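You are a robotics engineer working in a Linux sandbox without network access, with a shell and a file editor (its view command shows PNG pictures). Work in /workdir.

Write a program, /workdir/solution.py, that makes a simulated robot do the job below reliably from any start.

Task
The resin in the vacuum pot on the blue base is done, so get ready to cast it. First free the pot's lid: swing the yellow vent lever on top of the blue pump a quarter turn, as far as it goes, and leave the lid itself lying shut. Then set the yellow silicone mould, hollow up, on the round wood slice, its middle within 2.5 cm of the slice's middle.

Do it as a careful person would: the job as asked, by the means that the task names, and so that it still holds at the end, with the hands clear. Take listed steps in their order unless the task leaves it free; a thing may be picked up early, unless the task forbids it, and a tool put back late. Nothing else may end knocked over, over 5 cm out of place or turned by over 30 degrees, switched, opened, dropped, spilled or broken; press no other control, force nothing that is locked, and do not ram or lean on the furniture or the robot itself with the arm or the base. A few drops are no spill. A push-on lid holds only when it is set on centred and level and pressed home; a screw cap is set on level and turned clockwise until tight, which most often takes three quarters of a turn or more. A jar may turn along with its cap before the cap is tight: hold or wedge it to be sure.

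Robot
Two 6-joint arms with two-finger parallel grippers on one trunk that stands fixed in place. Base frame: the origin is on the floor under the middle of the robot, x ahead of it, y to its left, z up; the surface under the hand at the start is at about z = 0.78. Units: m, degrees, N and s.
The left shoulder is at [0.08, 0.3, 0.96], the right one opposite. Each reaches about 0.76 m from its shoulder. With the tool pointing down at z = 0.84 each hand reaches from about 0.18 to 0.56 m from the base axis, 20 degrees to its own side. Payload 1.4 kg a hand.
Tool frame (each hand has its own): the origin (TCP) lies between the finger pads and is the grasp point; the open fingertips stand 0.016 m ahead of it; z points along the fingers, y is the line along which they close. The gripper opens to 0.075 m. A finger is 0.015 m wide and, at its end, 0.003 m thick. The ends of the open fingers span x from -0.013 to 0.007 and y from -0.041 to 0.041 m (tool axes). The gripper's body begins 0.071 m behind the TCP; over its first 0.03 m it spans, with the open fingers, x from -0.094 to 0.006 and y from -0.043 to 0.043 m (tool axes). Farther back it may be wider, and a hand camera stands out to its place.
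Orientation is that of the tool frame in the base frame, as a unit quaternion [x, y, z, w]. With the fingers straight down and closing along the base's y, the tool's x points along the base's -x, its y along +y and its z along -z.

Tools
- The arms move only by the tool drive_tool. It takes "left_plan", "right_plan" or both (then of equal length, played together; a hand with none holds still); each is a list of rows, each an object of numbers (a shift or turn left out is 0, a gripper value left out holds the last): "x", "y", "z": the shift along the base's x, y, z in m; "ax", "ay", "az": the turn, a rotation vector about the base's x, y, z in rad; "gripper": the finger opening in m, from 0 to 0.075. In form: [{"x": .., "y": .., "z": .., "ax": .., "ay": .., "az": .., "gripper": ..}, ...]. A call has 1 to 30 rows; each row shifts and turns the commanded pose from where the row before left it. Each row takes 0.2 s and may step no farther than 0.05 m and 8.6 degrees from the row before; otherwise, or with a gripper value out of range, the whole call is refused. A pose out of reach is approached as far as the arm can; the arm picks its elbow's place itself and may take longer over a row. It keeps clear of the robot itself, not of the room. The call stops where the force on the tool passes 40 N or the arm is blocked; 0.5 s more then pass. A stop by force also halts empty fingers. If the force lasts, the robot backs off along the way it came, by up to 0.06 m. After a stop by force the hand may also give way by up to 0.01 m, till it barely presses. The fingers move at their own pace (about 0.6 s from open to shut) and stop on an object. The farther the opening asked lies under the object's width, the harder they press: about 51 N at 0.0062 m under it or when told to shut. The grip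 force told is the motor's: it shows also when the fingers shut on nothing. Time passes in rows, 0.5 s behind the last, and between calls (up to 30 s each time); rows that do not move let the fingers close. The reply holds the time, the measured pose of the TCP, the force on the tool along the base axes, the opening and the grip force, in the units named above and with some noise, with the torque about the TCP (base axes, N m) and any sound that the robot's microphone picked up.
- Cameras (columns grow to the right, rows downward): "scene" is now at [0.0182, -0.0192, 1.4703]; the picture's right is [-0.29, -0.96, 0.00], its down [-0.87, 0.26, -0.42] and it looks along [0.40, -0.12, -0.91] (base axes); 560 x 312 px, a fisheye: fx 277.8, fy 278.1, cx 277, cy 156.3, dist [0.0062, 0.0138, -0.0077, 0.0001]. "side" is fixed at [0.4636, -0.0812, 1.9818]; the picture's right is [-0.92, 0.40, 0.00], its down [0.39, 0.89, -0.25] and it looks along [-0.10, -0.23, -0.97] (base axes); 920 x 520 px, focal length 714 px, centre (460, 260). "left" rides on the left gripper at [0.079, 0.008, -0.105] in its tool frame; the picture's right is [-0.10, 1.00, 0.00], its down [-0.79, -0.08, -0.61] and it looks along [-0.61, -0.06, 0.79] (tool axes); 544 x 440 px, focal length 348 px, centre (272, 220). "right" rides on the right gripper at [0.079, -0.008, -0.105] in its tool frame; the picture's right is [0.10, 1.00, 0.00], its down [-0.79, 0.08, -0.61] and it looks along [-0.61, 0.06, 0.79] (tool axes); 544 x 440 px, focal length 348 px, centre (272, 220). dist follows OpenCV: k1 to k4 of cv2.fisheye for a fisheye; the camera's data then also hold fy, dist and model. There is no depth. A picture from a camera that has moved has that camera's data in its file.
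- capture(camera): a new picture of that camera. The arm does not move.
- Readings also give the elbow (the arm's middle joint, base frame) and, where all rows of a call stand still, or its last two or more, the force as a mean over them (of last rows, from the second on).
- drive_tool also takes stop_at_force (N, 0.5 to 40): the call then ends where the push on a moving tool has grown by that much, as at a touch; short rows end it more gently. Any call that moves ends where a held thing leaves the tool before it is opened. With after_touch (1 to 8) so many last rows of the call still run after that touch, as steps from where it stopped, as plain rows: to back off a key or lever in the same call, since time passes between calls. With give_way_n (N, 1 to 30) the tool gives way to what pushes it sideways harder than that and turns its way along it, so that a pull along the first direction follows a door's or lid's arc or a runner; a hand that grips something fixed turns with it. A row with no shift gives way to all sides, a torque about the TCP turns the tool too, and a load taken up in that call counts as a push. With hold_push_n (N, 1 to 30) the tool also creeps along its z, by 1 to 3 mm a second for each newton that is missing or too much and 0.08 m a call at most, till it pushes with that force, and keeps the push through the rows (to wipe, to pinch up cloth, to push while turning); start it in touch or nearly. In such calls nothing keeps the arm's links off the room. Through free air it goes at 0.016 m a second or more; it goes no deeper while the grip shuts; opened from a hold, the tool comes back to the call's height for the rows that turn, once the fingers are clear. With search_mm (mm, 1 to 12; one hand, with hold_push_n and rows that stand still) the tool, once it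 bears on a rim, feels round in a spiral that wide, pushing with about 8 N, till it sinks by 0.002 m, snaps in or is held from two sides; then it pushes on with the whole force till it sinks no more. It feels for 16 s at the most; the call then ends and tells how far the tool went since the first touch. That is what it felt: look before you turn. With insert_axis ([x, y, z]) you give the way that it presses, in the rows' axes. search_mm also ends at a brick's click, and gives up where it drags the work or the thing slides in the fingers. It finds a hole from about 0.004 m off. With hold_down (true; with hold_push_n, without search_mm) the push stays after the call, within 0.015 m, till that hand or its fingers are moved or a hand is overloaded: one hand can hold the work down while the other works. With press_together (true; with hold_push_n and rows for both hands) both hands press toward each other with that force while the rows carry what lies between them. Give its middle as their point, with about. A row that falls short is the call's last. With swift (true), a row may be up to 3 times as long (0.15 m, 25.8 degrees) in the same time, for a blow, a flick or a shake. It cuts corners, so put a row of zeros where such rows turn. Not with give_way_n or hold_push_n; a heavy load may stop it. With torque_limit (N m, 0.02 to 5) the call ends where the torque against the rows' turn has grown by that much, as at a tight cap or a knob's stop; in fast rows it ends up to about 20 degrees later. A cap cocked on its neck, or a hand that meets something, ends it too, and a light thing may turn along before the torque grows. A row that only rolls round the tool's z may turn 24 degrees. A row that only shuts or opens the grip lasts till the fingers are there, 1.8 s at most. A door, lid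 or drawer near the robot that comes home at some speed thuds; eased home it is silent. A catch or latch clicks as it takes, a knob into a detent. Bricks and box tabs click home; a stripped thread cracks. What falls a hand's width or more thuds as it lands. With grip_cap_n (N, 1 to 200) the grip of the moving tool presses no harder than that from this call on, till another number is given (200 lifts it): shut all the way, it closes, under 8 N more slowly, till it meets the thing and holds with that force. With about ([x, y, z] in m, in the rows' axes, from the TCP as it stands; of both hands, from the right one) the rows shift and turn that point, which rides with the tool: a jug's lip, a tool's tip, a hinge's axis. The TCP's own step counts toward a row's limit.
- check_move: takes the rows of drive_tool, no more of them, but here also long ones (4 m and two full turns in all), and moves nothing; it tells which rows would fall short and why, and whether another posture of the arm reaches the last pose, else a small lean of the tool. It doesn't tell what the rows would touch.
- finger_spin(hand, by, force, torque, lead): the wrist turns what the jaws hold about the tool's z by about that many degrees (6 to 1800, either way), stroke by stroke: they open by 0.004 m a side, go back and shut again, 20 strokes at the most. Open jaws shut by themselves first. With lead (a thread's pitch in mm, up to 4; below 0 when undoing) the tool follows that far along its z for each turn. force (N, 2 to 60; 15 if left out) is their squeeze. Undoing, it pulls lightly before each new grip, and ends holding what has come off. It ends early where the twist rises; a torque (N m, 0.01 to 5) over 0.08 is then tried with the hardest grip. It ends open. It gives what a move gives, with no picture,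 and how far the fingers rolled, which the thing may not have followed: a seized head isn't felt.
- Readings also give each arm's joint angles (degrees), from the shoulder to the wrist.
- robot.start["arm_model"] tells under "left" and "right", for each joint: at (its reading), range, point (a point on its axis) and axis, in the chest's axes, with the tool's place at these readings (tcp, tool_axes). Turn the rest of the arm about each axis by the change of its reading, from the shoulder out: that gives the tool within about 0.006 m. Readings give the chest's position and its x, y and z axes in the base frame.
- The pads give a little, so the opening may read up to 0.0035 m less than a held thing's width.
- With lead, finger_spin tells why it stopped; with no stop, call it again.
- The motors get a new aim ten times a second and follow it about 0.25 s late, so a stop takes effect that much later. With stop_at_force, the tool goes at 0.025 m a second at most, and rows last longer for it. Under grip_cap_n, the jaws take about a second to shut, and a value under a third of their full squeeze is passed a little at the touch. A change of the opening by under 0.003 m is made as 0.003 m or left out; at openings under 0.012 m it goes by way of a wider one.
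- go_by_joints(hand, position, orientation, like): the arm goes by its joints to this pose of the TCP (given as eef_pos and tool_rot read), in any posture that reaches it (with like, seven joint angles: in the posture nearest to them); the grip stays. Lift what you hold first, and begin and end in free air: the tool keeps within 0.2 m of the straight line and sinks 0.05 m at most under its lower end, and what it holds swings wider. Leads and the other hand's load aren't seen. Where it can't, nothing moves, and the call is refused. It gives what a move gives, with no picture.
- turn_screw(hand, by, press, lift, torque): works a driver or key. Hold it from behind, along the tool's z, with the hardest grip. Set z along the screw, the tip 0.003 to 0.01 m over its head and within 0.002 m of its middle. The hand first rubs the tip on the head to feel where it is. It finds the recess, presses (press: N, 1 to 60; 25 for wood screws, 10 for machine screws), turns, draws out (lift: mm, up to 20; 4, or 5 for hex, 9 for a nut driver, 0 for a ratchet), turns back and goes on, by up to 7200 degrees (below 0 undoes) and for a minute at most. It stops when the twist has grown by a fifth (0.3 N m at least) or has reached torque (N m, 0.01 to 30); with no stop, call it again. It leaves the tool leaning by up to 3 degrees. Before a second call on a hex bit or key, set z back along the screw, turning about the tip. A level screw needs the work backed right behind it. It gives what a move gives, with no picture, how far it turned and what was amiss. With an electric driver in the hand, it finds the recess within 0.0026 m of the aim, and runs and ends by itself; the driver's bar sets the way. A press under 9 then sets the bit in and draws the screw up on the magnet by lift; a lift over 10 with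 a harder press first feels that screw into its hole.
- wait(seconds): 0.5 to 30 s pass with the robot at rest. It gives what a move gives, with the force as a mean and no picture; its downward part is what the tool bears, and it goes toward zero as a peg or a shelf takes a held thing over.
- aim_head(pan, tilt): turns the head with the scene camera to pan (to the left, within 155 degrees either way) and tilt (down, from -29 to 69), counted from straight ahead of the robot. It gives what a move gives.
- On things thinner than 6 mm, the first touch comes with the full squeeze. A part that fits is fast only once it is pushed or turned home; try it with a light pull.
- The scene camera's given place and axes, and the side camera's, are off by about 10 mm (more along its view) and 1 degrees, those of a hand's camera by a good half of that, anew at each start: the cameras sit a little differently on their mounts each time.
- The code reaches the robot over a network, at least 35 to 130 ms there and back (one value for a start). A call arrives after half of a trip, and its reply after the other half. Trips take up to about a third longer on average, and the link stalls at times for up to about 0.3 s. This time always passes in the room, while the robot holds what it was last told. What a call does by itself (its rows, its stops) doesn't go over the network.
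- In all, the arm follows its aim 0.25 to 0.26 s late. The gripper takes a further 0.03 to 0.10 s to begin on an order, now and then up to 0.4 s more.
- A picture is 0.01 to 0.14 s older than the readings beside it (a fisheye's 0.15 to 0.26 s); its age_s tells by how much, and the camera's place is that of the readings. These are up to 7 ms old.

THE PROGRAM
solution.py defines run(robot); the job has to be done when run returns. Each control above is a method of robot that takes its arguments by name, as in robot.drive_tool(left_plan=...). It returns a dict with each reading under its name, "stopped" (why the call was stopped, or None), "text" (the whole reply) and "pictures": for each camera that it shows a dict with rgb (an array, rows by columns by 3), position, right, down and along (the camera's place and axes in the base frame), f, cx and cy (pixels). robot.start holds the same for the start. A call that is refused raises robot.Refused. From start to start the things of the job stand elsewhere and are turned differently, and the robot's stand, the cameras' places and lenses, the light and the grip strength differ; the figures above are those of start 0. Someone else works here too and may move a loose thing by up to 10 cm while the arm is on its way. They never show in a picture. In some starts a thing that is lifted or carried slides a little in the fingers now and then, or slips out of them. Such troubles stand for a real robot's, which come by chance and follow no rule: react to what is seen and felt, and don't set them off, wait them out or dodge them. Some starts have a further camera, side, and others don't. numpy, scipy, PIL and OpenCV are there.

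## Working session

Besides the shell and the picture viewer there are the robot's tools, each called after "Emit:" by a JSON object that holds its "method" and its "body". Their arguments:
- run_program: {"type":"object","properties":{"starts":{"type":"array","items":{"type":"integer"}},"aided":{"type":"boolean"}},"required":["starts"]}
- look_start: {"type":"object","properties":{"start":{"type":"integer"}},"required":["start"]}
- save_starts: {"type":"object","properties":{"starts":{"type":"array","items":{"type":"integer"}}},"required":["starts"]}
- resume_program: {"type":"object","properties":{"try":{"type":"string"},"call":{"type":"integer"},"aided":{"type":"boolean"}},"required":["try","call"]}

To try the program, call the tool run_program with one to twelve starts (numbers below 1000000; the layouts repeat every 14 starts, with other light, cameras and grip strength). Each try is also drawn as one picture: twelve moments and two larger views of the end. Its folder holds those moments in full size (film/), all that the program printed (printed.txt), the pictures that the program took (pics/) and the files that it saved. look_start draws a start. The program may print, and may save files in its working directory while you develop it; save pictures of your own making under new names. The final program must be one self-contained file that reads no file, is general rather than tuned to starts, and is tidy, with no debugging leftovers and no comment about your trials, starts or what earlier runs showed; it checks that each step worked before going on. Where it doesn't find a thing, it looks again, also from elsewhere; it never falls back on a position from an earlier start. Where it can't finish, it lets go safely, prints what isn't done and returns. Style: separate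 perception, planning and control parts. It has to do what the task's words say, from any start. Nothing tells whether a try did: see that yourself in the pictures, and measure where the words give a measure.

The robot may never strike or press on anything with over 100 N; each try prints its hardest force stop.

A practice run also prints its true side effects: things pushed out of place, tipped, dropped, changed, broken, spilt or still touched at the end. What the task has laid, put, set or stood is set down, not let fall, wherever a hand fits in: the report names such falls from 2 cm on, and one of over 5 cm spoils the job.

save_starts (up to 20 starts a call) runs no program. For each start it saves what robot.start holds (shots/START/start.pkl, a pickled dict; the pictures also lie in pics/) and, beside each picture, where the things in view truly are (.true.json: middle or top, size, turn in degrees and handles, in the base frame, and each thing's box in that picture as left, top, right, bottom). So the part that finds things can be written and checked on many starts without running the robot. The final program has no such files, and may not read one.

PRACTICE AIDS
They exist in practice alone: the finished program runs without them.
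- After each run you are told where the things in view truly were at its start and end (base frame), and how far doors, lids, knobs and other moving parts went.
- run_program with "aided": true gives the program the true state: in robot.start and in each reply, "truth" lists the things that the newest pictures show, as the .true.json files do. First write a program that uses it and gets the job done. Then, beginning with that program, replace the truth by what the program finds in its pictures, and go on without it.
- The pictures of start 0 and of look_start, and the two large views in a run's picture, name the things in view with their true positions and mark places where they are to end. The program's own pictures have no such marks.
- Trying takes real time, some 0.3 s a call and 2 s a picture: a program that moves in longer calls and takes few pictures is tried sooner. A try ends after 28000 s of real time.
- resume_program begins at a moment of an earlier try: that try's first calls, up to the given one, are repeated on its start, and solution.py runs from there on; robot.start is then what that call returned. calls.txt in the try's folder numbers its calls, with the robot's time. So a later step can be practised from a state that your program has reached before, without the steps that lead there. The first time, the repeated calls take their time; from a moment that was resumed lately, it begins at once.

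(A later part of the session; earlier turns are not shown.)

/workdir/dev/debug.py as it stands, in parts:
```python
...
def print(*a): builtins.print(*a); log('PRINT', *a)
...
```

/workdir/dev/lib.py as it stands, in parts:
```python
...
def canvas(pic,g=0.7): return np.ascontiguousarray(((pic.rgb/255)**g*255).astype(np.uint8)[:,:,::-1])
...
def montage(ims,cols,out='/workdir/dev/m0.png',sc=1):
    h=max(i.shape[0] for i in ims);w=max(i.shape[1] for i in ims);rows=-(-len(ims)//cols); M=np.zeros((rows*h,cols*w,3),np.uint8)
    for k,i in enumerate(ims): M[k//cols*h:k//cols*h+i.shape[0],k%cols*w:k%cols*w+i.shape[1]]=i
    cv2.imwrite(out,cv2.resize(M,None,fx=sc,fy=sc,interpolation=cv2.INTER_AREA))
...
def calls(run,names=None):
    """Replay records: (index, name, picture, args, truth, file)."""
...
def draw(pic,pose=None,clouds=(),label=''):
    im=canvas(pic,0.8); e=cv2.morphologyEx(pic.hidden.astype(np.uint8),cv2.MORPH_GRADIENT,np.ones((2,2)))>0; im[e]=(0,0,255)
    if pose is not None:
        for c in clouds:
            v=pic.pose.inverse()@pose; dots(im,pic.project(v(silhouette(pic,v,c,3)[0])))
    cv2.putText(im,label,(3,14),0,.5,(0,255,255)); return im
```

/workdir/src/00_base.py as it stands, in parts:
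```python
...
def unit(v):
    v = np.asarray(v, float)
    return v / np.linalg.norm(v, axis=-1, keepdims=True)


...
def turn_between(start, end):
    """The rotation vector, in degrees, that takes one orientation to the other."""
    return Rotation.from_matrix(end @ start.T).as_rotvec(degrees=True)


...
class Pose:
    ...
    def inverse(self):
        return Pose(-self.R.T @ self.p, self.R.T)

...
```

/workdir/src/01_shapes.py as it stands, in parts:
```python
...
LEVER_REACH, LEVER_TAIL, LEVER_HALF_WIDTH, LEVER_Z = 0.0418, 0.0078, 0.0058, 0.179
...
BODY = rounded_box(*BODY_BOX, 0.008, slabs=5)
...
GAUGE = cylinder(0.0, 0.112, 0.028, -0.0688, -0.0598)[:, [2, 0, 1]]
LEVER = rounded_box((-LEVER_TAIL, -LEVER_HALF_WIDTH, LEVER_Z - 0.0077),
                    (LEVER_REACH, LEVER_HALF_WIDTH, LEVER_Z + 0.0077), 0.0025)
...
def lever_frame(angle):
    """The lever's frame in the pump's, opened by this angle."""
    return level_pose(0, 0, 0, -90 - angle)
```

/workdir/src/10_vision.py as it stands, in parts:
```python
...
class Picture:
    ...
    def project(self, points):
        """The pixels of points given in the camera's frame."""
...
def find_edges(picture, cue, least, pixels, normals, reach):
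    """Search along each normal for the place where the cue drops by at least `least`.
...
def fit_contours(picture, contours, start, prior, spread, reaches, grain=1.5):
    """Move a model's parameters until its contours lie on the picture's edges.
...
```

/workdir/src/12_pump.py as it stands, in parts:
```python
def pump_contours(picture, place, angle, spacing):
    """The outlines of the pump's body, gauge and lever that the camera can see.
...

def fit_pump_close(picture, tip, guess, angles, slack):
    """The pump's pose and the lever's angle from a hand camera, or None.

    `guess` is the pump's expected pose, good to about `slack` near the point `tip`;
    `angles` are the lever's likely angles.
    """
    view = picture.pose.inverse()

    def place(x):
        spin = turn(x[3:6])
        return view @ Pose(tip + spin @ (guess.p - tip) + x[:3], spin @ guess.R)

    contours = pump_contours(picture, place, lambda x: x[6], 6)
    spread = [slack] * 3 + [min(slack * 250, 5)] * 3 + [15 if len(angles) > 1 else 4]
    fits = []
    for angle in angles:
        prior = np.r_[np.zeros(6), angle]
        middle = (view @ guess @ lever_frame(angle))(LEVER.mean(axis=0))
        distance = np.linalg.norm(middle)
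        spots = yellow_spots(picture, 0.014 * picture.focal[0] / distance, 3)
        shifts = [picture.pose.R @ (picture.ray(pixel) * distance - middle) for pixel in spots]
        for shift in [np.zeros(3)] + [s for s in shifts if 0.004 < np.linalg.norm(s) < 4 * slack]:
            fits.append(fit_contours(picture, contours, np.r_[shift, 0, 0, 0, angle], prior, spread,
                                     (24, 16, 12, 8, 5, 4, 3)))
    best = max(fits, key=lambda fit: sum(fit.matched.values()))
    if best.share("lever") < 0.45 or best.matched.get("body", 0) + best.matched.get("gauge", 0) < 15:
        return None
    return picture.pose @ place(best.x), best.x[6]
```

```bash
cd /workdir && grep -v " J " runs/013_start11/log.txt | cut -c1-200 | head -70; cat runs/013_start11/printed.txt
```

```text
[3] find_pump [ 549.8 -615.2  780. ] yaw -46.5 up [0. 0.]
[3] plan_push Push(side='right', yaw=62, pitch=30)
[7] look right tip [ 468.6 -635.7 1028.1] q0.98 t=12.5 lever 0.0 mould [0.235, -0.183, 0.788] 152.0 tilt 0
[7] fit_pump_close [ 547.4 -590.4  777.7] yaw -43.0 up [0.1 2. ] ; -0.156
[7]   tip in pump [   6.9 -118.   247.5] angle -0.2
[7] plan_push Push(side='right', yaw=62, pitch=30)
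[8]   settled miss [ 0.4 -0.5 -1.1] bias [0. 0. 0.] F [ 0.4  0.8 -0.7] lever 0.0
[10] look right tip [ 478.9 -603.1  959. ] q0.98 t=16.5 lever 0.0 mould [0.235, -0.183, 0.788] 152.0 tilt 0
[10] fit_pump_close [ 545.3 -587.9  778.8] yaw -46.4 up [0.8 1.4] ; -1.765
[10]   tip in pump [  0.4 -79.3 178.2] angle -1.8
[13]   settled miss [ 1.7 -1.   1.7] bias [0.  0.  9.9] F [-0.5  0.5 -3.6] lever 0.0
[15] look right tip [ 501.2 -594.6  956.7] q0.98 t=21.4 lever 0.0 mould [0.235, -0.183, 0.788] 152.0 tilt 0
[15] fit_pump_close [ 548.3 -585.9  779. ] yaw -47.2 up [1.3 1.6] ; -3.561
[15]   tip in pump [  8.7 -63.6 174.9] angle -3.6
[17]   settled miss [ 1.1  0.8 -1.3] bias [0.  0.  5.8] F [ 3.9 -7.7  0.5] lever 0.0
[19] look right tip [ 507.1 -593.7  959.5] q0.98 t=24.5 lever 0.0 mould [0.235, -0.183, 0.788] 152.0 tilt 0
[19] fit_pump_close [ 549.  -586.   778.6] yaw -45.5 up [1.3 1.7] ; -2.225
[19]   tip in pump [  9.7 -60.4 178.5] angle -2.2
[22]   settled miss [-1. -0. -0.] bias [ 1.8  0.  -7.5] F [ 1.6 -3.6  2. ] lever 0.0
[24] look right tip [ 533.5 -586.2  952.1] q0.98 t=29.4 lever 0.0 mould [0.235, -0.183, 0.788] 152.0 tilt 0
[24] fit_pump_close [ 547.6 -582.3  781.6] yaw -39.0 up [6.5 1.9] ; -3.275
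[24]   tip in pump [ 10.9 -49.7 168.1] angle -3.3
[27]   settled miss [ 0.3 -0.   0.2] bias [1.8 1.9 1.4] F [-3.7  4.6 -2.6] lever 0.0
[29] look right tip [ 547.4 -584.3  956.1] q0.98 t=34.7 lever 0.0 mould [0.235, -0.183, 0.788] 152.0 tilt 0
[29] fit_pump_close [ 543.6 -582.4  783.1] yaw -37.0 up [9.  3.3] ; -2.191
[29]   tip in pump [ 20.7 -42.5 171.5] angle -2.2
[32]   settled miss [0.4 0.3 1.3] bias [ 1.8  1.9 -8.4] F [ 0.3 -0.8  1.1] lever 0.0
[34] look right tip [ 551.4 -581.2  955. ] q0.98 t=38.9 lever 0.0 mould [0.235, -0.183, 0.788] 152.0 tilt 0
[34] fit_pump_close [ 541.1 -582.2  782.5] yaw -33.2 up [8.7 3.9] ; -3.446
[34]   tip in pump [ 24.1 -37.6 172.1] angle -3.4
[37]   settled miss [ 1.1 -0.2  1.8] bias [-0.3 -2.  -4. ] F [0.3 3.  0.1] lever 0.0
[40]   settled miss [ 1.1  2.4 -1.9] bias [-0.3 -2.  11. ] F [-1.   1.3 -1.6] lever 0.0
[41]   settled miss [ 0.4  2.5 -3. ] bias [-0.3 -2.  11. ] F [ 3.8 -6.5  0.7] lever 0.0
[42]   settled miss [ 0.9  1.9 -2.7] bias [-0.3 -2.  11. ] F [ 7.6 -8.6  0.5] lever 0.0
[43]   settled miss [-1.9  3.9 -2.4] bias [-0.3 -2.  11. ] F [ 4.8 -6.6  1.6] lever 0.7
[44]   settled miss [-2.3  3.8 -3.1] bias [-0.3 -2.  11. ] F [ 6.6 -7.4  0.9] lever 7.7
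[46]   settled miss [-2.1  2.6 -3.1] bias [-3.4  2.7  7.8] F [ 6.  -6.3  0.5] lever 18.7
[49]   settled miss [ 0.3  2.7 -3.8] bias [-7.7 12.1  0.4] F [ 5.8 -7.2  0.2] lever 40.9
[51]   settled miss [ 0.7  3.4 -3.6] bias [-7.7 16.5 -3.5] F [ 4.2 -8.1  1.5] lever 50.8
[52]   settled miss [ 1.9  3.4 -3.7] bias [-7.7 16.5 -3.5] F [ 5.7 -9.9  0.8] lever 62.3
[53]   settled miss [ 2.2  3.2 -3.4] bias [-7.7 16.5 -3.5] F [ 2.8 -6.5  1.4] lever 73.8
[54]   settled miss [ 3.   2.4 -2.8] bias [-7.7 16.5 -3.5] F [ 3.3 -5.6  0.5] lever 85.2
[56]   settled miss [ 4.   2.2 -2.2] bias [-3.4 16.5 -3.5] F [-1.8 -2.6  0.2] lever 90.0
[61]   settled miss [ 3.3  4.1 -1.8] bias [11.6 30.  -3.5] F [-4.7 -7.5  5.1] lever 90.0
[66]   settled miss [ 3.1  7.  -1.4] bias [26.6 30.  -3.5] F [-16.4   0.8   2.7] lever 90.0
[68]   settled miss [ 3.7  9.6 -1.4] bias [30.  30.  -3.5] F [-16.2  -1.7   3.1] lever 90.0
[69]   settled miss [ 4.5 12.4 -1.5] bias [30.  30.  -3.5] F [-15.7  -2.5   4.4] lever 90.0
[70]   settled miss [ 5.8 15.  -1.4] bias [30.  30.  -3.5] F [-14.2  -6.7   6.3] lever 90.0
[71]   settled miss [ 8.8 20.  -1.2] bias [30.  30.  -3.5] F [-14.2  -5.7   7.7] lever 90.0
[76] look right tip [ 469.  -635.6 1026.6] q0.98 t=81.0 lever 90.0 mould [0.235, -0.183, 0.788] 152.0 tilt 0
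[76] fit_pump_close [ 546.5 -590.7  778. ] yaw -42.7 up [0.5 2.1] ; 89.970
[76]   tip in pump [   6.6 -118.5  244.9] angle 90.0
[80] find_mould [ 242.3 -200.   766.9] yaw 59.1 up [ 0.1 -0.1]
[80] find_slice [ 360.  -274.2  777.6] yaw 0.5 up [ 0.  -0.1]
[80] plan_pick right ; Aim [ 242.9 -189.   793.7] 59 115
[84] look right tip [ 241.5 -192.3  870.7] q0.98 t=97.4 lever 90.0 mould [0.235, -0.183, 0.788] 152.0 tilt 0
[84] find_mould [ 233.  -187.2  786.2] yaw 62.8 up [0.6 0.4]
[84]   tip in mould [-3.3 -9.3 85.3]
[84] shows_hollow True
[85]   settled miss [-0.9 -1.2 -1.5] bias [0. 0. 0.] F [-0.9 -1.1  2.2] lever 90.0
[87] look right tip [ 235.6 -183.9  819.8] q0.98 t=100.5 lever 90.0 mould [0.235, -0.183, 0.788] 152.0 tilt 0
[87] find_mould [ 234.8 -187.   786. ] yaw 62.4 up [1.7 1.1]
[87]   tip in mould [ 0.1  1.3 34.7]
[89]   settled miss [-1.  -1.4 -2. ] bias [ 0.  -2.3 -2.2] F [1.9 2.8 3.4] lever 90.0
[91] look right tip [ 237.7 -183.3  787.2] q0.98 t=105.0 lever 90.0 mould [0.235, -0.183, 0.788] 152.0 tilt 0
[91] find_mould [ 236.3 -187.8  785.7] yaw 62.0 up [1.7 0.7]
[91]   tip in mould [2.8 1.  2.5]
[93]   grip (0.0,) 0.0544 F [-0.7  2.4  2.5]
[95]   settled miss [ 2.1  1.7 -0.4] bias [ 0.  -2.3  6. ] F [-0.3  0.2 -3.8] lever 90.0
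[96]   settled miss [ 2.5 -0.9 -0.6] bias [ 0.  -2.3  6. ] F [ 1.9  1.8 -0.6] lever 90.0
Done: the pot is vented and the mould lies on the slice.
```

```bash
cd /workdir && python - <<'E'
import re
s=open('src/12_pump.py').read()
s=s.replace('''def fit_pump_close(picture, tip, guess, angles, slack):''','''def fit_pump_close(picture, tip, guess, angles, slack, rot=None, asp=4):''')
s=s.replace("[min(slack * 250, 5)] * 3 + [15 if len(angles) > 1 else 4]","[rot or min(slack * 250, 5)] * 3 + [15 if len(angles) > 1 else asp]")
open('src/12_pump.py','w').write(s)
E
cat > dev/t_pc3.py <<'E'
from lib import *
from multiprocessing import Pool
def one(a):
    run,(slack,rot,asp)=a; seen=None; out=[]; ang=0
    for n,name,pic,args,T,f in calls(run,['fit_pump_close']):
        tip,guess,angles,sl=args
        if len(angles)>1:
            if seen is not None: break
            seen,ang=fit_pump_close(pic,*args); r=seen,ang
        else: r=fit_pump_close(pic,tip,seen,[ang],slack,rot,asp)
        if r is None: out.append(None); continue
        s,a=r; out.append(np.r_[s((lever_frame(a))([LEVER_REACH,0,LEVER_Z]))*1000,a,np.linalg.norm(turn_between(seen.R,s.R))])
    A=np.array([o for o in out[1:] if o is not None])
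    return f'{np.ptp(A[-3:,:2],axis=0).max():4.1f} z{np.ptp(A[-3:,2]):4.1f} a{A[-1,3]:4.1f} r{A[-1,4]:3.1f} d{np.linalg.norm(A[-1,:3]-out[0][:3]):4.1f} {sum(o is None for o in out)}'
runs=[os.path.basename(r) for r in sorted(glob.glob('/workdir/runs/01[234]_*'))]; V=[(.008,2,2),(.008,1,1),(.008,.5,.5),(.005,.5,.5)]
R=Pool(2).map(one,[(r,v) for r in runs for v in V])
for i,r in enumerate(runs): print(f'{r:12}',' | '.join(R[i*len(V):(i+1)*len(V)]))
E
cd dev && time python t_pc3.py
```

```text
multiprocessing.pool.RemoteTraceback: 
"""
Traceback (most recent call last):
  File "/workdir/dev/t_pc3.py", line 14, in one
    return f'{np.ptp(A[-3:,:2],axis=0).max():4.1f} z{np.ptp(A[-3:,2]):4.1f} a{A[-1,3]:4.1f} r{A[-1,4]:3.1f} d{np.linalg.norm(A[-1,:3]-out[0][:3]):4.1f} {sum(o is None for o in out)}'
                     ~^^^^^^^^
IndexError: too many indices for array: array is 1-dimensional, but 2 were indexed
"""

The above exception was the direct cause of the following exception:

Traceback (most recent call last):
  File "/workdir/dev/t_pc3.py", line 16, in <module>
    R=Pool(2).map(one,[(r,v) for r in runs for v in V])
IndexError: too many indices for array: array is 1-dimensional, but 2 were indexed

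real	0m22.449s
user	0m39.984s
sys	0m0.586s
```

```bash
cd /workdir/dev && sed -i 's/^    A=np.array(\[o for o in out\[1:\] if o is not None\])/    A=np.array([o for o in out[1:] if o is not None])\n    if not len(A): return "none".ljust(31)/' t_pc3.py && time python t_pc3.py
```

```text
012_start0    0.8 z 1.2 a 1.5 r4.6 d 5.9 0 |  1.4 z 1.4 a 1.0 r1.1 d 5.6 0 |  2.5 z 1.4 a 0.8 r0.8 d 8.1 0 |  2.9 z 1.0 a 0.9 r0.6 d 5.5 0
012_start1    2.2 z 1.2 a 0.0 r1.9 d12.8 0 |  2.2 z 1.3 a 0.1 r1.9 d12.8 0 |  2.3 z 1.2 a 0.1 r1.8 d12.9 0 |  2.3 z 1.2 a 0.2 r1.8 d12.9 0
012_start10   2.3 z 1.0 a 0.3 r2.2 d 4.2 1 |  2.6 z 0.6 a-4.0 r1.7 d 4.9 1 |  2.9 z 0.9 a-5.3 r1.6 d 5.1 1 |  2.9 z 1.0 a-5.3 r1.5 d 5.0 1
012_start3    5.1 z 1.9 a 0.3 r3.0 d13.2 0 |  5.3 z 1.8 a-0.0 r2.9 d13.1 0 |  5.2 z 2.4 a-0.5 r1.8 d13.7 0 |  4.9 z 2.5 a-0.5 r1.8 d13.7 0
013_start11   6.2 z 1.3 a 0.1 r2.0 d 7.2 0 |  4.3 z 0.7 a-0.2 r0.6 d 5.9 0 |  6.8 z 1.4 a-0.2 r0.3 d 5.2 0 |  1.3 z 0.6 a-0.2 r0.3 d 5.1 1
013_start12   3.4 z 1.0 a-2.3 r1.7 d 7.4 2 | none                            | none                            | none                           
013_start13   8.0 z 3.4 a-1.1 r1.7 d 3.2 0 |  7.4 z 3.0 a-0.2 r0.8 d 1.8 0 |  9.7 z 2.2 a 0.2 r0.1 d 1.9 0 |  9.8 z 2.3 a 0.2 r0.2 d 1.9 0
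013_start15   3.0 z 2.6 a 0.4 r1.7 d11.8 0 |  2.9 z 2.6 a 0.6 r1.6 d11.9 0 |  2.8 z 2.6 a 0.9 r1.6 d12.1 0 |  2.8 z 2.6 a 0.9 r1.5 d12.1 0
013_start2    4.0 z 0.7 a-3.7 r3.1 d 7.5 0 | 14.2 z 2.8 a-0.2 r2.1 d 8.3 0 | 13.0 z 2.9 a 0.6 r0.9 d10.9 0 |  2.5 z 0.8 a 0.6 r0.6 d 8.1 0
013_start3    4.3 z 1.7 a 0.5 r3.0 d13.8 0 |  4.3 z 1.7 a 0.1 r2.8 d13.7 0 |  4.6 z 2.4 a-0.6 r1.7 d14.3 0 |  4.5 z 2.3 a-0.6 r1.7 d14.2 0
013_start4    5.8 z 3.4 a-1.9 r1.3 d15.5 0 |  4.5 z 3.4 a-3.6 r1.6 d16.9 0 |  4.4 z 3.4 a-4.5 r0.9 d18.3 0 |  2.9 z 1.4 a-4.4 r0.8 d15.8 1
013_start5    4.0 z 0.2 a-0.6 r1.7 d 8.5 0 |  4.0 z 0.1 a-1.5 r1.7 d 7.8 0 |  4.1 z 0.1 a-2.5 r1.6 d 7.2 0 |  4.0 z 0.1 a-2.5 r1.7 d 7.2 0
013_start6    6.1 z 1.7 a-1.0 r2.9 d11.4 0 |  5.2 z 1.4 a-1.6 r2.4 d11.6 0 |  5.0 z 1.3 a-2.8 r1.7 d12.4 0 |  4.5 z 0.7 a-2.6 r1.5 d11.9 1
013_start7    1.7 z 1.7 a 0.2 r2.6 d 3.9 0 |  2.0 z 1.6 a 0.2 r1.3 d 3.8 0 |  1.4 z 1.9 a 0.5 r0.8 d 4.7 0 |  1.2 z 1.8 a 0.5 r0.9 d 4.3 0
013_start8    8.0 z 5.0 a-3.1 r1.0 d 8.0 0 |  0.0 z 0.0 a-6.7 r0.7 d 8.2 2 |  0.0 z 0.0 a-7.7 r0.3 d 8.1 2 |  0.0 z 0.0 a-7.7 r0.3 d 8.0 2
013_start9    8.3 z 1.0 a 0.1 r0.9 d 3.2 0 |  8.4 z 1.7 a-0.0 r1.9 d 6.7 0 |  5.1 z 0.7 a 0.4 r0.9 d 7.7 0 |  6.7 z 1.8 a 0.4 r1.0 d 7.2 0
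014_start15   2.1 z 2.9 a 0.2 r1.7 d11.6 0 |  2.0 z 2.9 a 0.2 r1.7 d11.6 0 |  2.0 z 2.9 a 0.1 r1.6 d11.6 0 |  1.9 z 2.9 a 0.1 r1.6 d11.6 0
014_start4    1.5 z 0.2 a-5.7 r2.3 d12.7 0 |  3.7 z 2.3 a-7.2 r1.0 d11.4 0 |  5.7 z 1.7 a-7.5 r0.9 d10.3 2 |  0.0 z 0.0 a-7.5 r0.9 d 9.5 3
real	0m20.564s
user	0m39.404s
sys	0m0.475s
```

```bash
cd /workdir/dev && cat > t_pc4.py <<'E'
from lib import *
ims=[]
for run in sys.argv[1:]:
  seen=None; rows=[]
  for n,name,pic,args,T,f in calls(os.path.basename(run),['fit_pump_close']):
    if len(args[2])>1:
        if seen is not None: break
        seen,ang=r=fit_pump_close(pic,*args)
    else: r=fit_pump_close(pic,args[0],seen,[ang],.008,2,2)
    pose,a=r or (seen,ang)
    print(run[-7:],n,'levertip',pose(lever_frame(a)([LEVER_REACH,0,LEVER_Z]))*1000,np.degrees(pose.R[:2,2]),f'{pose.yaw:.1f} {a:.1f}',r is not None,'tip in pump',pose.inverse()(args[0])*1000)
    rows.append(draw(pic,pose,(BODY,GAUGE,lever_frame(a)(LEVER)),f'{run[-7:]} {n}'))
  ims+=rows[-3:]
montage(ims[:12],3,sc=.9)
E
python t_pc4.py 013_start11 013_start13 013_start9
```

```text
start11 7 levertip [ 519.218 -614.962  957.731] [0.094 1.953] -43.0 -0.2 True tip in pump [   6.931 -118.038  247.52 ]
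start11 10 levertip [ 516.241 -613.884  958.575] [0.307 1.286] -46.1 -0.9 True tip in pump [  0.827 -77.286 178.773]
start11 15 levertip [ 519.378 -611.718  958.908] [0.946 1.37 ] -45.6 -0.8 True tip in pump [  8.569 -60.625 175.544]
start11 19 levertip [ 522.82  -611.27   958.664] [-0.39   2.017] -42.9 1.0 True tip in pump [  7.551 -59.505 179.038]
start11 24 levertip [ 531.775 -611.581  960.3  ] [1.992 2.012] -38.6 1.8 True tip in pump [ 15.005 -41.991 171.382]
start11 29 levertip [ 526.03  -611.952  959.652] [2.094 1.035] -42.2 0.1 True tip in pump [ 31.326 -22.592 176.712]
start11 34 levertip [ 525.613 -612.043  959.041] [1.759 1.136] -42.3 0.1 True tip in pump [ 32.792 -16.191 176.443]
start13 7 levertip [ 587.875 -549.578  965.224] [-1.43   1.347] -45.0 0.2 True tip in pump [ -0.613 -74.839 241.647]
start13 10 levertip [ 585.114 -548.562  965.035] [-1.577  1.096] -45.2 0.6 True tip in pump [ -3.432 -79.352 171.828]
start13 15 levertip [ 598.324 -543.527  965.751] [-0.6    1.751] -45.8 1.9 True tip in pump [  3.611 -68.699 177.828]
start13 18 levertip [ 591.012 -545.801  964.406] [1.011 0.814] -43.7 0.6 True tip in pump [ 16.264 -51.146 180.189]
start13 23 levertip [ 593.612 -544.906  966.036] [-0.901  1.762] -44.5 0.6 True tip in pump [  8.871 -58.855 176.005]
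start13 28 levertip [ 586.355 -546.155  963.541] [-0.485  0.772] -45.1 0.0 True tip in pump [ 21.239 -31.158 171.845]
start13 36 levertip [ 594.331 -546.333  966.913] [-0.128  2.02 ] -40.7 1.8 True tip in pump [ 14.278 -42.791 168.202]
start13 41 levertip [ 590.142 -547.67   966.372] [0.232 1.223] -45.1 -1.1 True tip in pump [ 17.303 -40.64  171.039]
_start9 6 levertip [ 517.776 -542.32   956.134] [ 0.698 -0.054] -45.0 0.3 True tip in pump [  -3.092 -110.742  247.837]
_start9 9 levertip [ 524.646 -541.205  955.925] [ 1.288 -0.123] -46.7 -1.1 True tip in pump [ -2.898 -87.726 181.318]
_start9 13 levertip [ 526.209 -538.896  956.104] [1.836 0.182] -40.9 3.1 True tip in pump [  2.276 -67.557 176.919]
_start9 17 levertip [ 528.929 -537.684  957.151] [3.359 0.309] -42.5 1.2 True tip in pump [  8.72  -61.05  176.992]
_start9 21 levertip [ 520.652 -540.865  956.238] [ 1.606 -0.266] -44.9 0.1 True tip in pump [ 20.241 -30.081 172.678]
```

View /workdir/dev/m0.png

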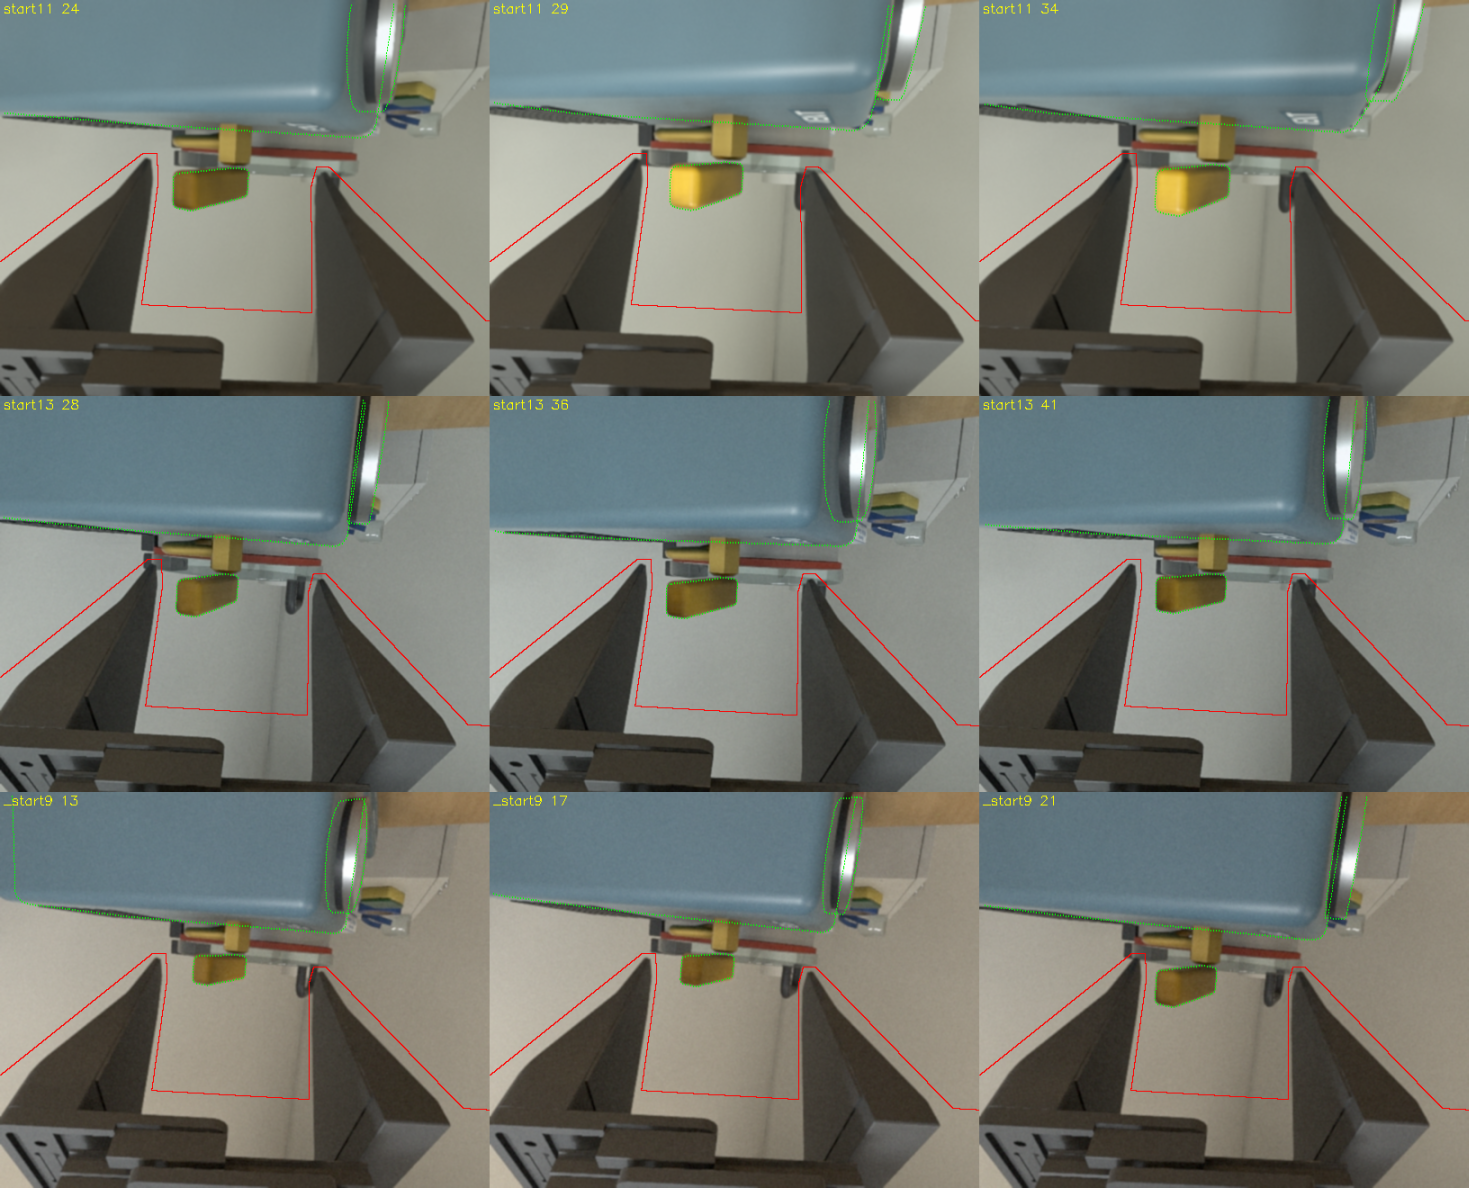

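```bash
cd /workdir && python - <<'E'
s=open('src/12_pump.py').read()
s=s.replace('''    best = max(fits, key=lambda fit: sum(fit.matched.values()))
''','''    best = max(fits, key=lambda fit: sum(fit.matched.values()))
    if VAR:
        prior = np.r_[np.zeros(6), min(angles, key=lambda a: abs(a - best.x[6]))]
        middle = (picture.pose @ place(best.x) @ lever_frame(best.x[6]))(LEVER.mean(axis=0))
        sight = unit(middle - picture.pose.p)
        for depth in (-0.012, -0.006, 0.0, 0.006, 0.012):
            shift = middle + depth * sight - (guess @ lever_frame(prior[6]))(LEVER.mean(axis=0))
            fits.append(fit_contours(picture, contours, np.r_[shift, prior[3:]], prior, spread, (10, 7, 5, 4, 3)))
        best = max(fits, key=lambda fit: sum(fit.matched.values()) - (VAR - 1) * np.sum(((fit.x - prior) / spread) ** 2))
''')
s=s.replace("def fit_pump_close(","VAR=1\ndef fit_pump_close(")
open('src/12_pump.py','w').write(s)
s=open('dev/t_pc3.py').read()
s=s.replace("run,(slack,rot,asp)=a;","run,(slack,rot,asp,var)=a; fit_pump_close.__globals__['VAR']=var;").replace("V=[(.008,2,2),(.008,1,1),(.008,.5,.5),(.005,.5,.5)]","V=[(.008,2,2,0),(.008,2,2,1),(.008,2,2,2),(.008,3,2,2)]")
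open('dev/t_pc3.py','w').write(s)
E
cd dev; time python t_pc3.py;  python t_pc4.py 013_start11 013_start13 013_start9
```

```text
012_start0    0.8 z 1.2 a 1.5 r4.6 d 5.9 0 |  0.9 z 1.3 a 1.2 r1.3 d 5.6 0 |  0.6 z 1.3 a 1.2 r1.3 d 5.6 0 |  5.6 z 2.2 a 2.0 r3.0 d10.1 0
012_start1    2.2 z 1.2 a 0.0 r1.9 d12.8 0 |  2.2 z 1.2 a 0.0 r1.9 d12.7 0 |  2.2 z 1.2 a 0.0 r1.9 d12.7 0 |  2.2 z 1.2 a 0.0 r1.9 d12.7 0
012_start10   2.3 z 1.0 a 0.3 r2.2 d 4.2 1 |  2.3 z 1.0 a 0.3 r2.2 d 4.2 1 |  2.3 z 1.0 a 0.3 r2.2 d 4.2 1 |  2.3 z 1.0 a 0.3 r2.2 d 4.2 1
012_start3    5.1 z 1.9 a 0.3 r3.0 d13.2 0 |  5.1 z 1.9 a 0.3 r3.0 d13.2 0 |  5.1 z 1.9 a 0.3 r3.0 d13.2 0 |  5.0 z 2.0 a 0.4 r3.0 d13.3 0
013_start11   6.2 z 1.3 a 0.1 r2.0 d 7.2 0 |  8.1 z 1.8 a-0.3 r0.5 d 5.1 0 |  5.6 z 1.3 a-0.3 r0.5 d 5.0 0 |  3.4 z 1.2 a-0.5 r0.7 d 5.1 1
013_start12   3.4 z 1.0 a-2.3 r1.7 d 7.4 2 |  3.4 z 1.0 a-2.3 r1.7 d 7.4 2 |  3.4 z 1.0 a-2.3 r1.7 d 7.4 2 |  3.4 z 1.0 a-2.4 r1.8 d 7.5 2
013_start13   8.0 z 3.4 a-1.1 r1.7 d 3.2 0 |  3.6 z 2.8 a-1.2 r1.7 d 3.0 0 |  3.7 z 3.0 a-1.3 r1.8 d 3.2 0 |  3.3 z 2.8 a-1.2 r1.7 d 3.1 0
013_start15   3.0 z 2.6 a 0.4 r1.7 d11.8 0 |  2.9 z 2.6 a 0.4 r1.5 d10.7 0 |  2.9 z 2.6 a 0.4 r1.5 d10.7 0 |  2.9 z 2.6 a 0.4 r1.5 d10.7 0
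013_start2    4.0 z 0.7 a-3.7 r3.1 d 7.5 0 | 10.1 z 1.9 a-3.9 r3.1 d 7.4 0 |  9.8 z 1.9 a-3.8 r3.1 d 7.5 0 |  7.6 z 2.0 a 0.3 r0.9 d 8.5 0
013_start3    4.3 z 1.7 a 0.5 r3.0 d13.8 0 |  4.4 z 1.8 a 0.5 r3.0 d13.9 0 |  4.4 z 1.8 a 0.5 r3.0 d13.9 0 |  4.3 z 1.7 a 0.5 r3.1 d13.8 0
013_start4    5.8 z 3.4 a-1.9 r1.3 d15.5 0 |  5.8 z 3.4 a-1.9 r1.3 d15.5 0 |  5.9 z 3.4 a-1.9 r1.3 d15.5 0 |  5.8 z 3.5 a-2.1 r1.4 d15.6 0
013_start5    4.0 z 0.2 a-0.6 r1.7 d 8.5 0 |  4.1 z 0.2 a-0.6 r1.7 d 8.5 0 |  4.0 z 0.2 a-0.3 r1.5 d 7.3 0 |  4.1 z 0.1 a-0.3 r1.6 d 7.4 0
013_start6    6.1 z 1.7 a-1.0 r2.9 d11.4 0 |  5.8 z 1.3 a-0.9 r2.4 d11.1 0 |  5.8 z 1.3 a-0.9 r2.4 d11.1 0 |  5.9 z 1.5 a-1.0 r2.7 d11.3 0
013_start7    1.7 z 1.7 a 0.2 r2.6 d 3.9 0 |  1.7 z 1.7 a-1.2 r1.7 d 3.8 0 |  1.7 z 1.7 a-1.2 r1.7 d 3.8 0 |  2.3 z 1.6 a 0.0 r0.8 d 2.9 0
013_start8    8.0 z 5.0 a-3.1 r1.0 d 8.0 0 |  7.5 z 4.6 a-2.7 r0.9 d 8.3 0 |  7.5 z 4.6 a-2.7 r0.9 d 8.3 0 |  8.1 z 5.4 a-3.1 r1.1 d 8.0 0
013_start9    8.3 z 1.0 a 0.1 r0.9 d 3.2 0 |  7.8 z 0.9 a 0.1 r0.9 d 3.2 0 |  7.8 z 1.0 a 0.1 r0.9 d 3.2 0 |  9.3 z 0.8 a 0.3 r1.0 d 3.0 0
014_start15   2.1 z 2.9 a 0.2 r1.7 d11.6 0 |  2.1 z 2.9 a 0.2 r1.7 d11.6 0 |  2.4 z 2.8 a 0.5 r1.6 d12.3 0 |  2.4 z 2.8 a 0.5 r1.6 d12.3 0
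014_start4    1.5 z 0.2 a-5.7 r2.3 d12.7 0 |  4.4 z 3.0 a-3.8 r1.9 d16.3 0 |  4.4 z 3.0 a-3.8 r1.9 d16.3 0 |  4.7 z 3.0 a-4.1 r2.0 d16.5 0
start11 7 levertip [ 519.218 -614.962  957.731] [0.094 1.953] -43.0 -0.2 True tip in pump [   6.931 -118.038  247.52 ]
start11 10 levertip [ 515.708 -613.966  958.538] [0.298 1.392] -46.0 -0.7 True tip in pump [  1.038 -76.847 178.773]
start11 15 levertip [ 519.378 -611.718  958.908] [0.946 1.37 ] -45.6 -0.8 True tip in pump [  8.569 -60.625 175.544]
start11 19 levertip [ 522.82  -611.27   958.664] [-0.39   2.017] -42.9 1.0 True tip in pump [  7.551 -59.505 179.038]
start11 24 levertip [ 531.775 -611.581  960.3  ] [1.992 2.012] -38.6 1.8 True tip in pump [ 15.005 -41.991 171.382]
start11 29 levertip [ 526.03  -611.952  959.652] [2.094 1.035] -42.2 0.1 True tip in pump [ 31.326 -22.592 176.712]
start11 34 levertip [ 523.682 -612.554  958.52 ] [-0.221  1.745] -43.4 -0.3 True tip in pump [ 33.538 -13.905 175.505]
start13 7 levertip [ 587.875 -549.578  965.224] [-1.43   1.347] -45.0 0.2 True tip in pump [ -0.613 -74.839 241.647]
start13 10 levertip [ 585.114 -548.562  965.035] [-1.577  1.096] -45.2 0.6 True tip in pump [ -3.432 -79.352 171.828]
start13 15 levertip [ 596.486 -544.202  965.649] [-0.686  1.757] -40.7 2.2 True tip in pump [  1.886 -67.323 177.951]
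start13 18 levertip [ 591.012 -545.801  964.406] [1.011 0.814] -43.7 0.6 True tip in pump [ 16.264 -51.146 180.189]
start13 23 levertip [ 594.415 -544.768  966.125] [-0.829  1.808] -44.3 0.2 True tip in pump [  8.679 -59.55  175.902]
start13 28 levertip [ 586.355 -546.155  963.541] [-0.485  0.772] -45.1 0.0 True tip in pump [ 21.239 -31.158 171.845]
start13 36 levertip [ 586.609 -546.987  965.144] [-0.579  0.987] -45.1 0.1 True tip in pump [ 20.652 -35.902 170.016]
start13 41 levertip [ 589.942 -547.685  966.329] [0.225 1.168] -45.4 -1.2 True tip in pump [ 17.546 -40.42  171.093]
_start9 6 levertip [ 517.776 -542.32   956.134] [ 0.698 -0.054] -45.0 0.3 True tip in pump [  -3.092 -110.742  247.837]
_start9 9 levertip [ 523.936 -541.361  955.839] [ 1.161 -0.175] -46.6 -1.0 True tip in pump [ -2.711 -87.092 181.524]
_start9 13 levertip [ 526.209 -538.896  956.104] [1.836 0.182] -40.9 3.1 True tip in pump [  2.276 -67.557 176.919]
_start9 17 levertip [ 528.45  -537.781  956.998] [2.786 0.186] -42.9 1.1 True tip in pump [  9.191 -60.605 177.272]
_start9 21 levertip [ 520.652 -540.865  956.238] [ 1.606 -0.266] -44.9 0.1 True tip in pump [ 20.241 -30.081 172.678]
real	0m32.507s
user	1m1.188s
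sys	0m0.636s
```

```bash
cd /workdir/dev && cat > t_pc5.py <<'E'
from lib import *
ims=[]
for run,ref,show in (('013_start11',34,(19,24)),('013_start9',21,(13,17))):
  seen=None; res={}
  for n,name,pic,args,T,f in calls(run,['fit_pump_close']):
    if len(args[2])>1:
        if seen is not None: break
        seen,ang=r=fit_pump_close(pic,*args)
    else: r=fit_pump_close(pic,args[0],seen,[ang],.008,2,2)
    res[n]=(pic,r)
  for n in show:
    pic,(pose,a)=res[n]; v=pic.pose.inverse()@pose
    im=cv2.resize(canvas(pic,.8),None,fx=3,fy=3,interpolation=cv2.INTER_CUBIC); print(pose.inverse()(pic.pose.p)*1000)
    for c,col in zip(pump_contours(pic,lambda x:v,lambda x:a,6)(0),((0,255,0),(255,0,255),(255,0,0))):
        if not len(c.points): continue
        px=pic.project(c.place(0)(c.points)); e,good=find_edges(pic,c.cue,c.least,px,c.normals,5)
        for p,q,g in zip(px,e,good):
            cv2.circle(im,tuple(np.round(p*3+1).astype(int)),2,col,-1)
            if g: cv2.circle(im,tuple(np.round(q*3+1).astype(int)),2,(0,0,255),-1)
    ims.append(im[:720,450:1450])
montage(ims,2,sc=.8)
E
python t_pc5.py
```

```text
[ -96.158 -162.792  168.891]
[ -92.466 -139.508  153.307]
[-102.112 -182.991  157.926]
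[ -85.691 -183.493  155.858]
```

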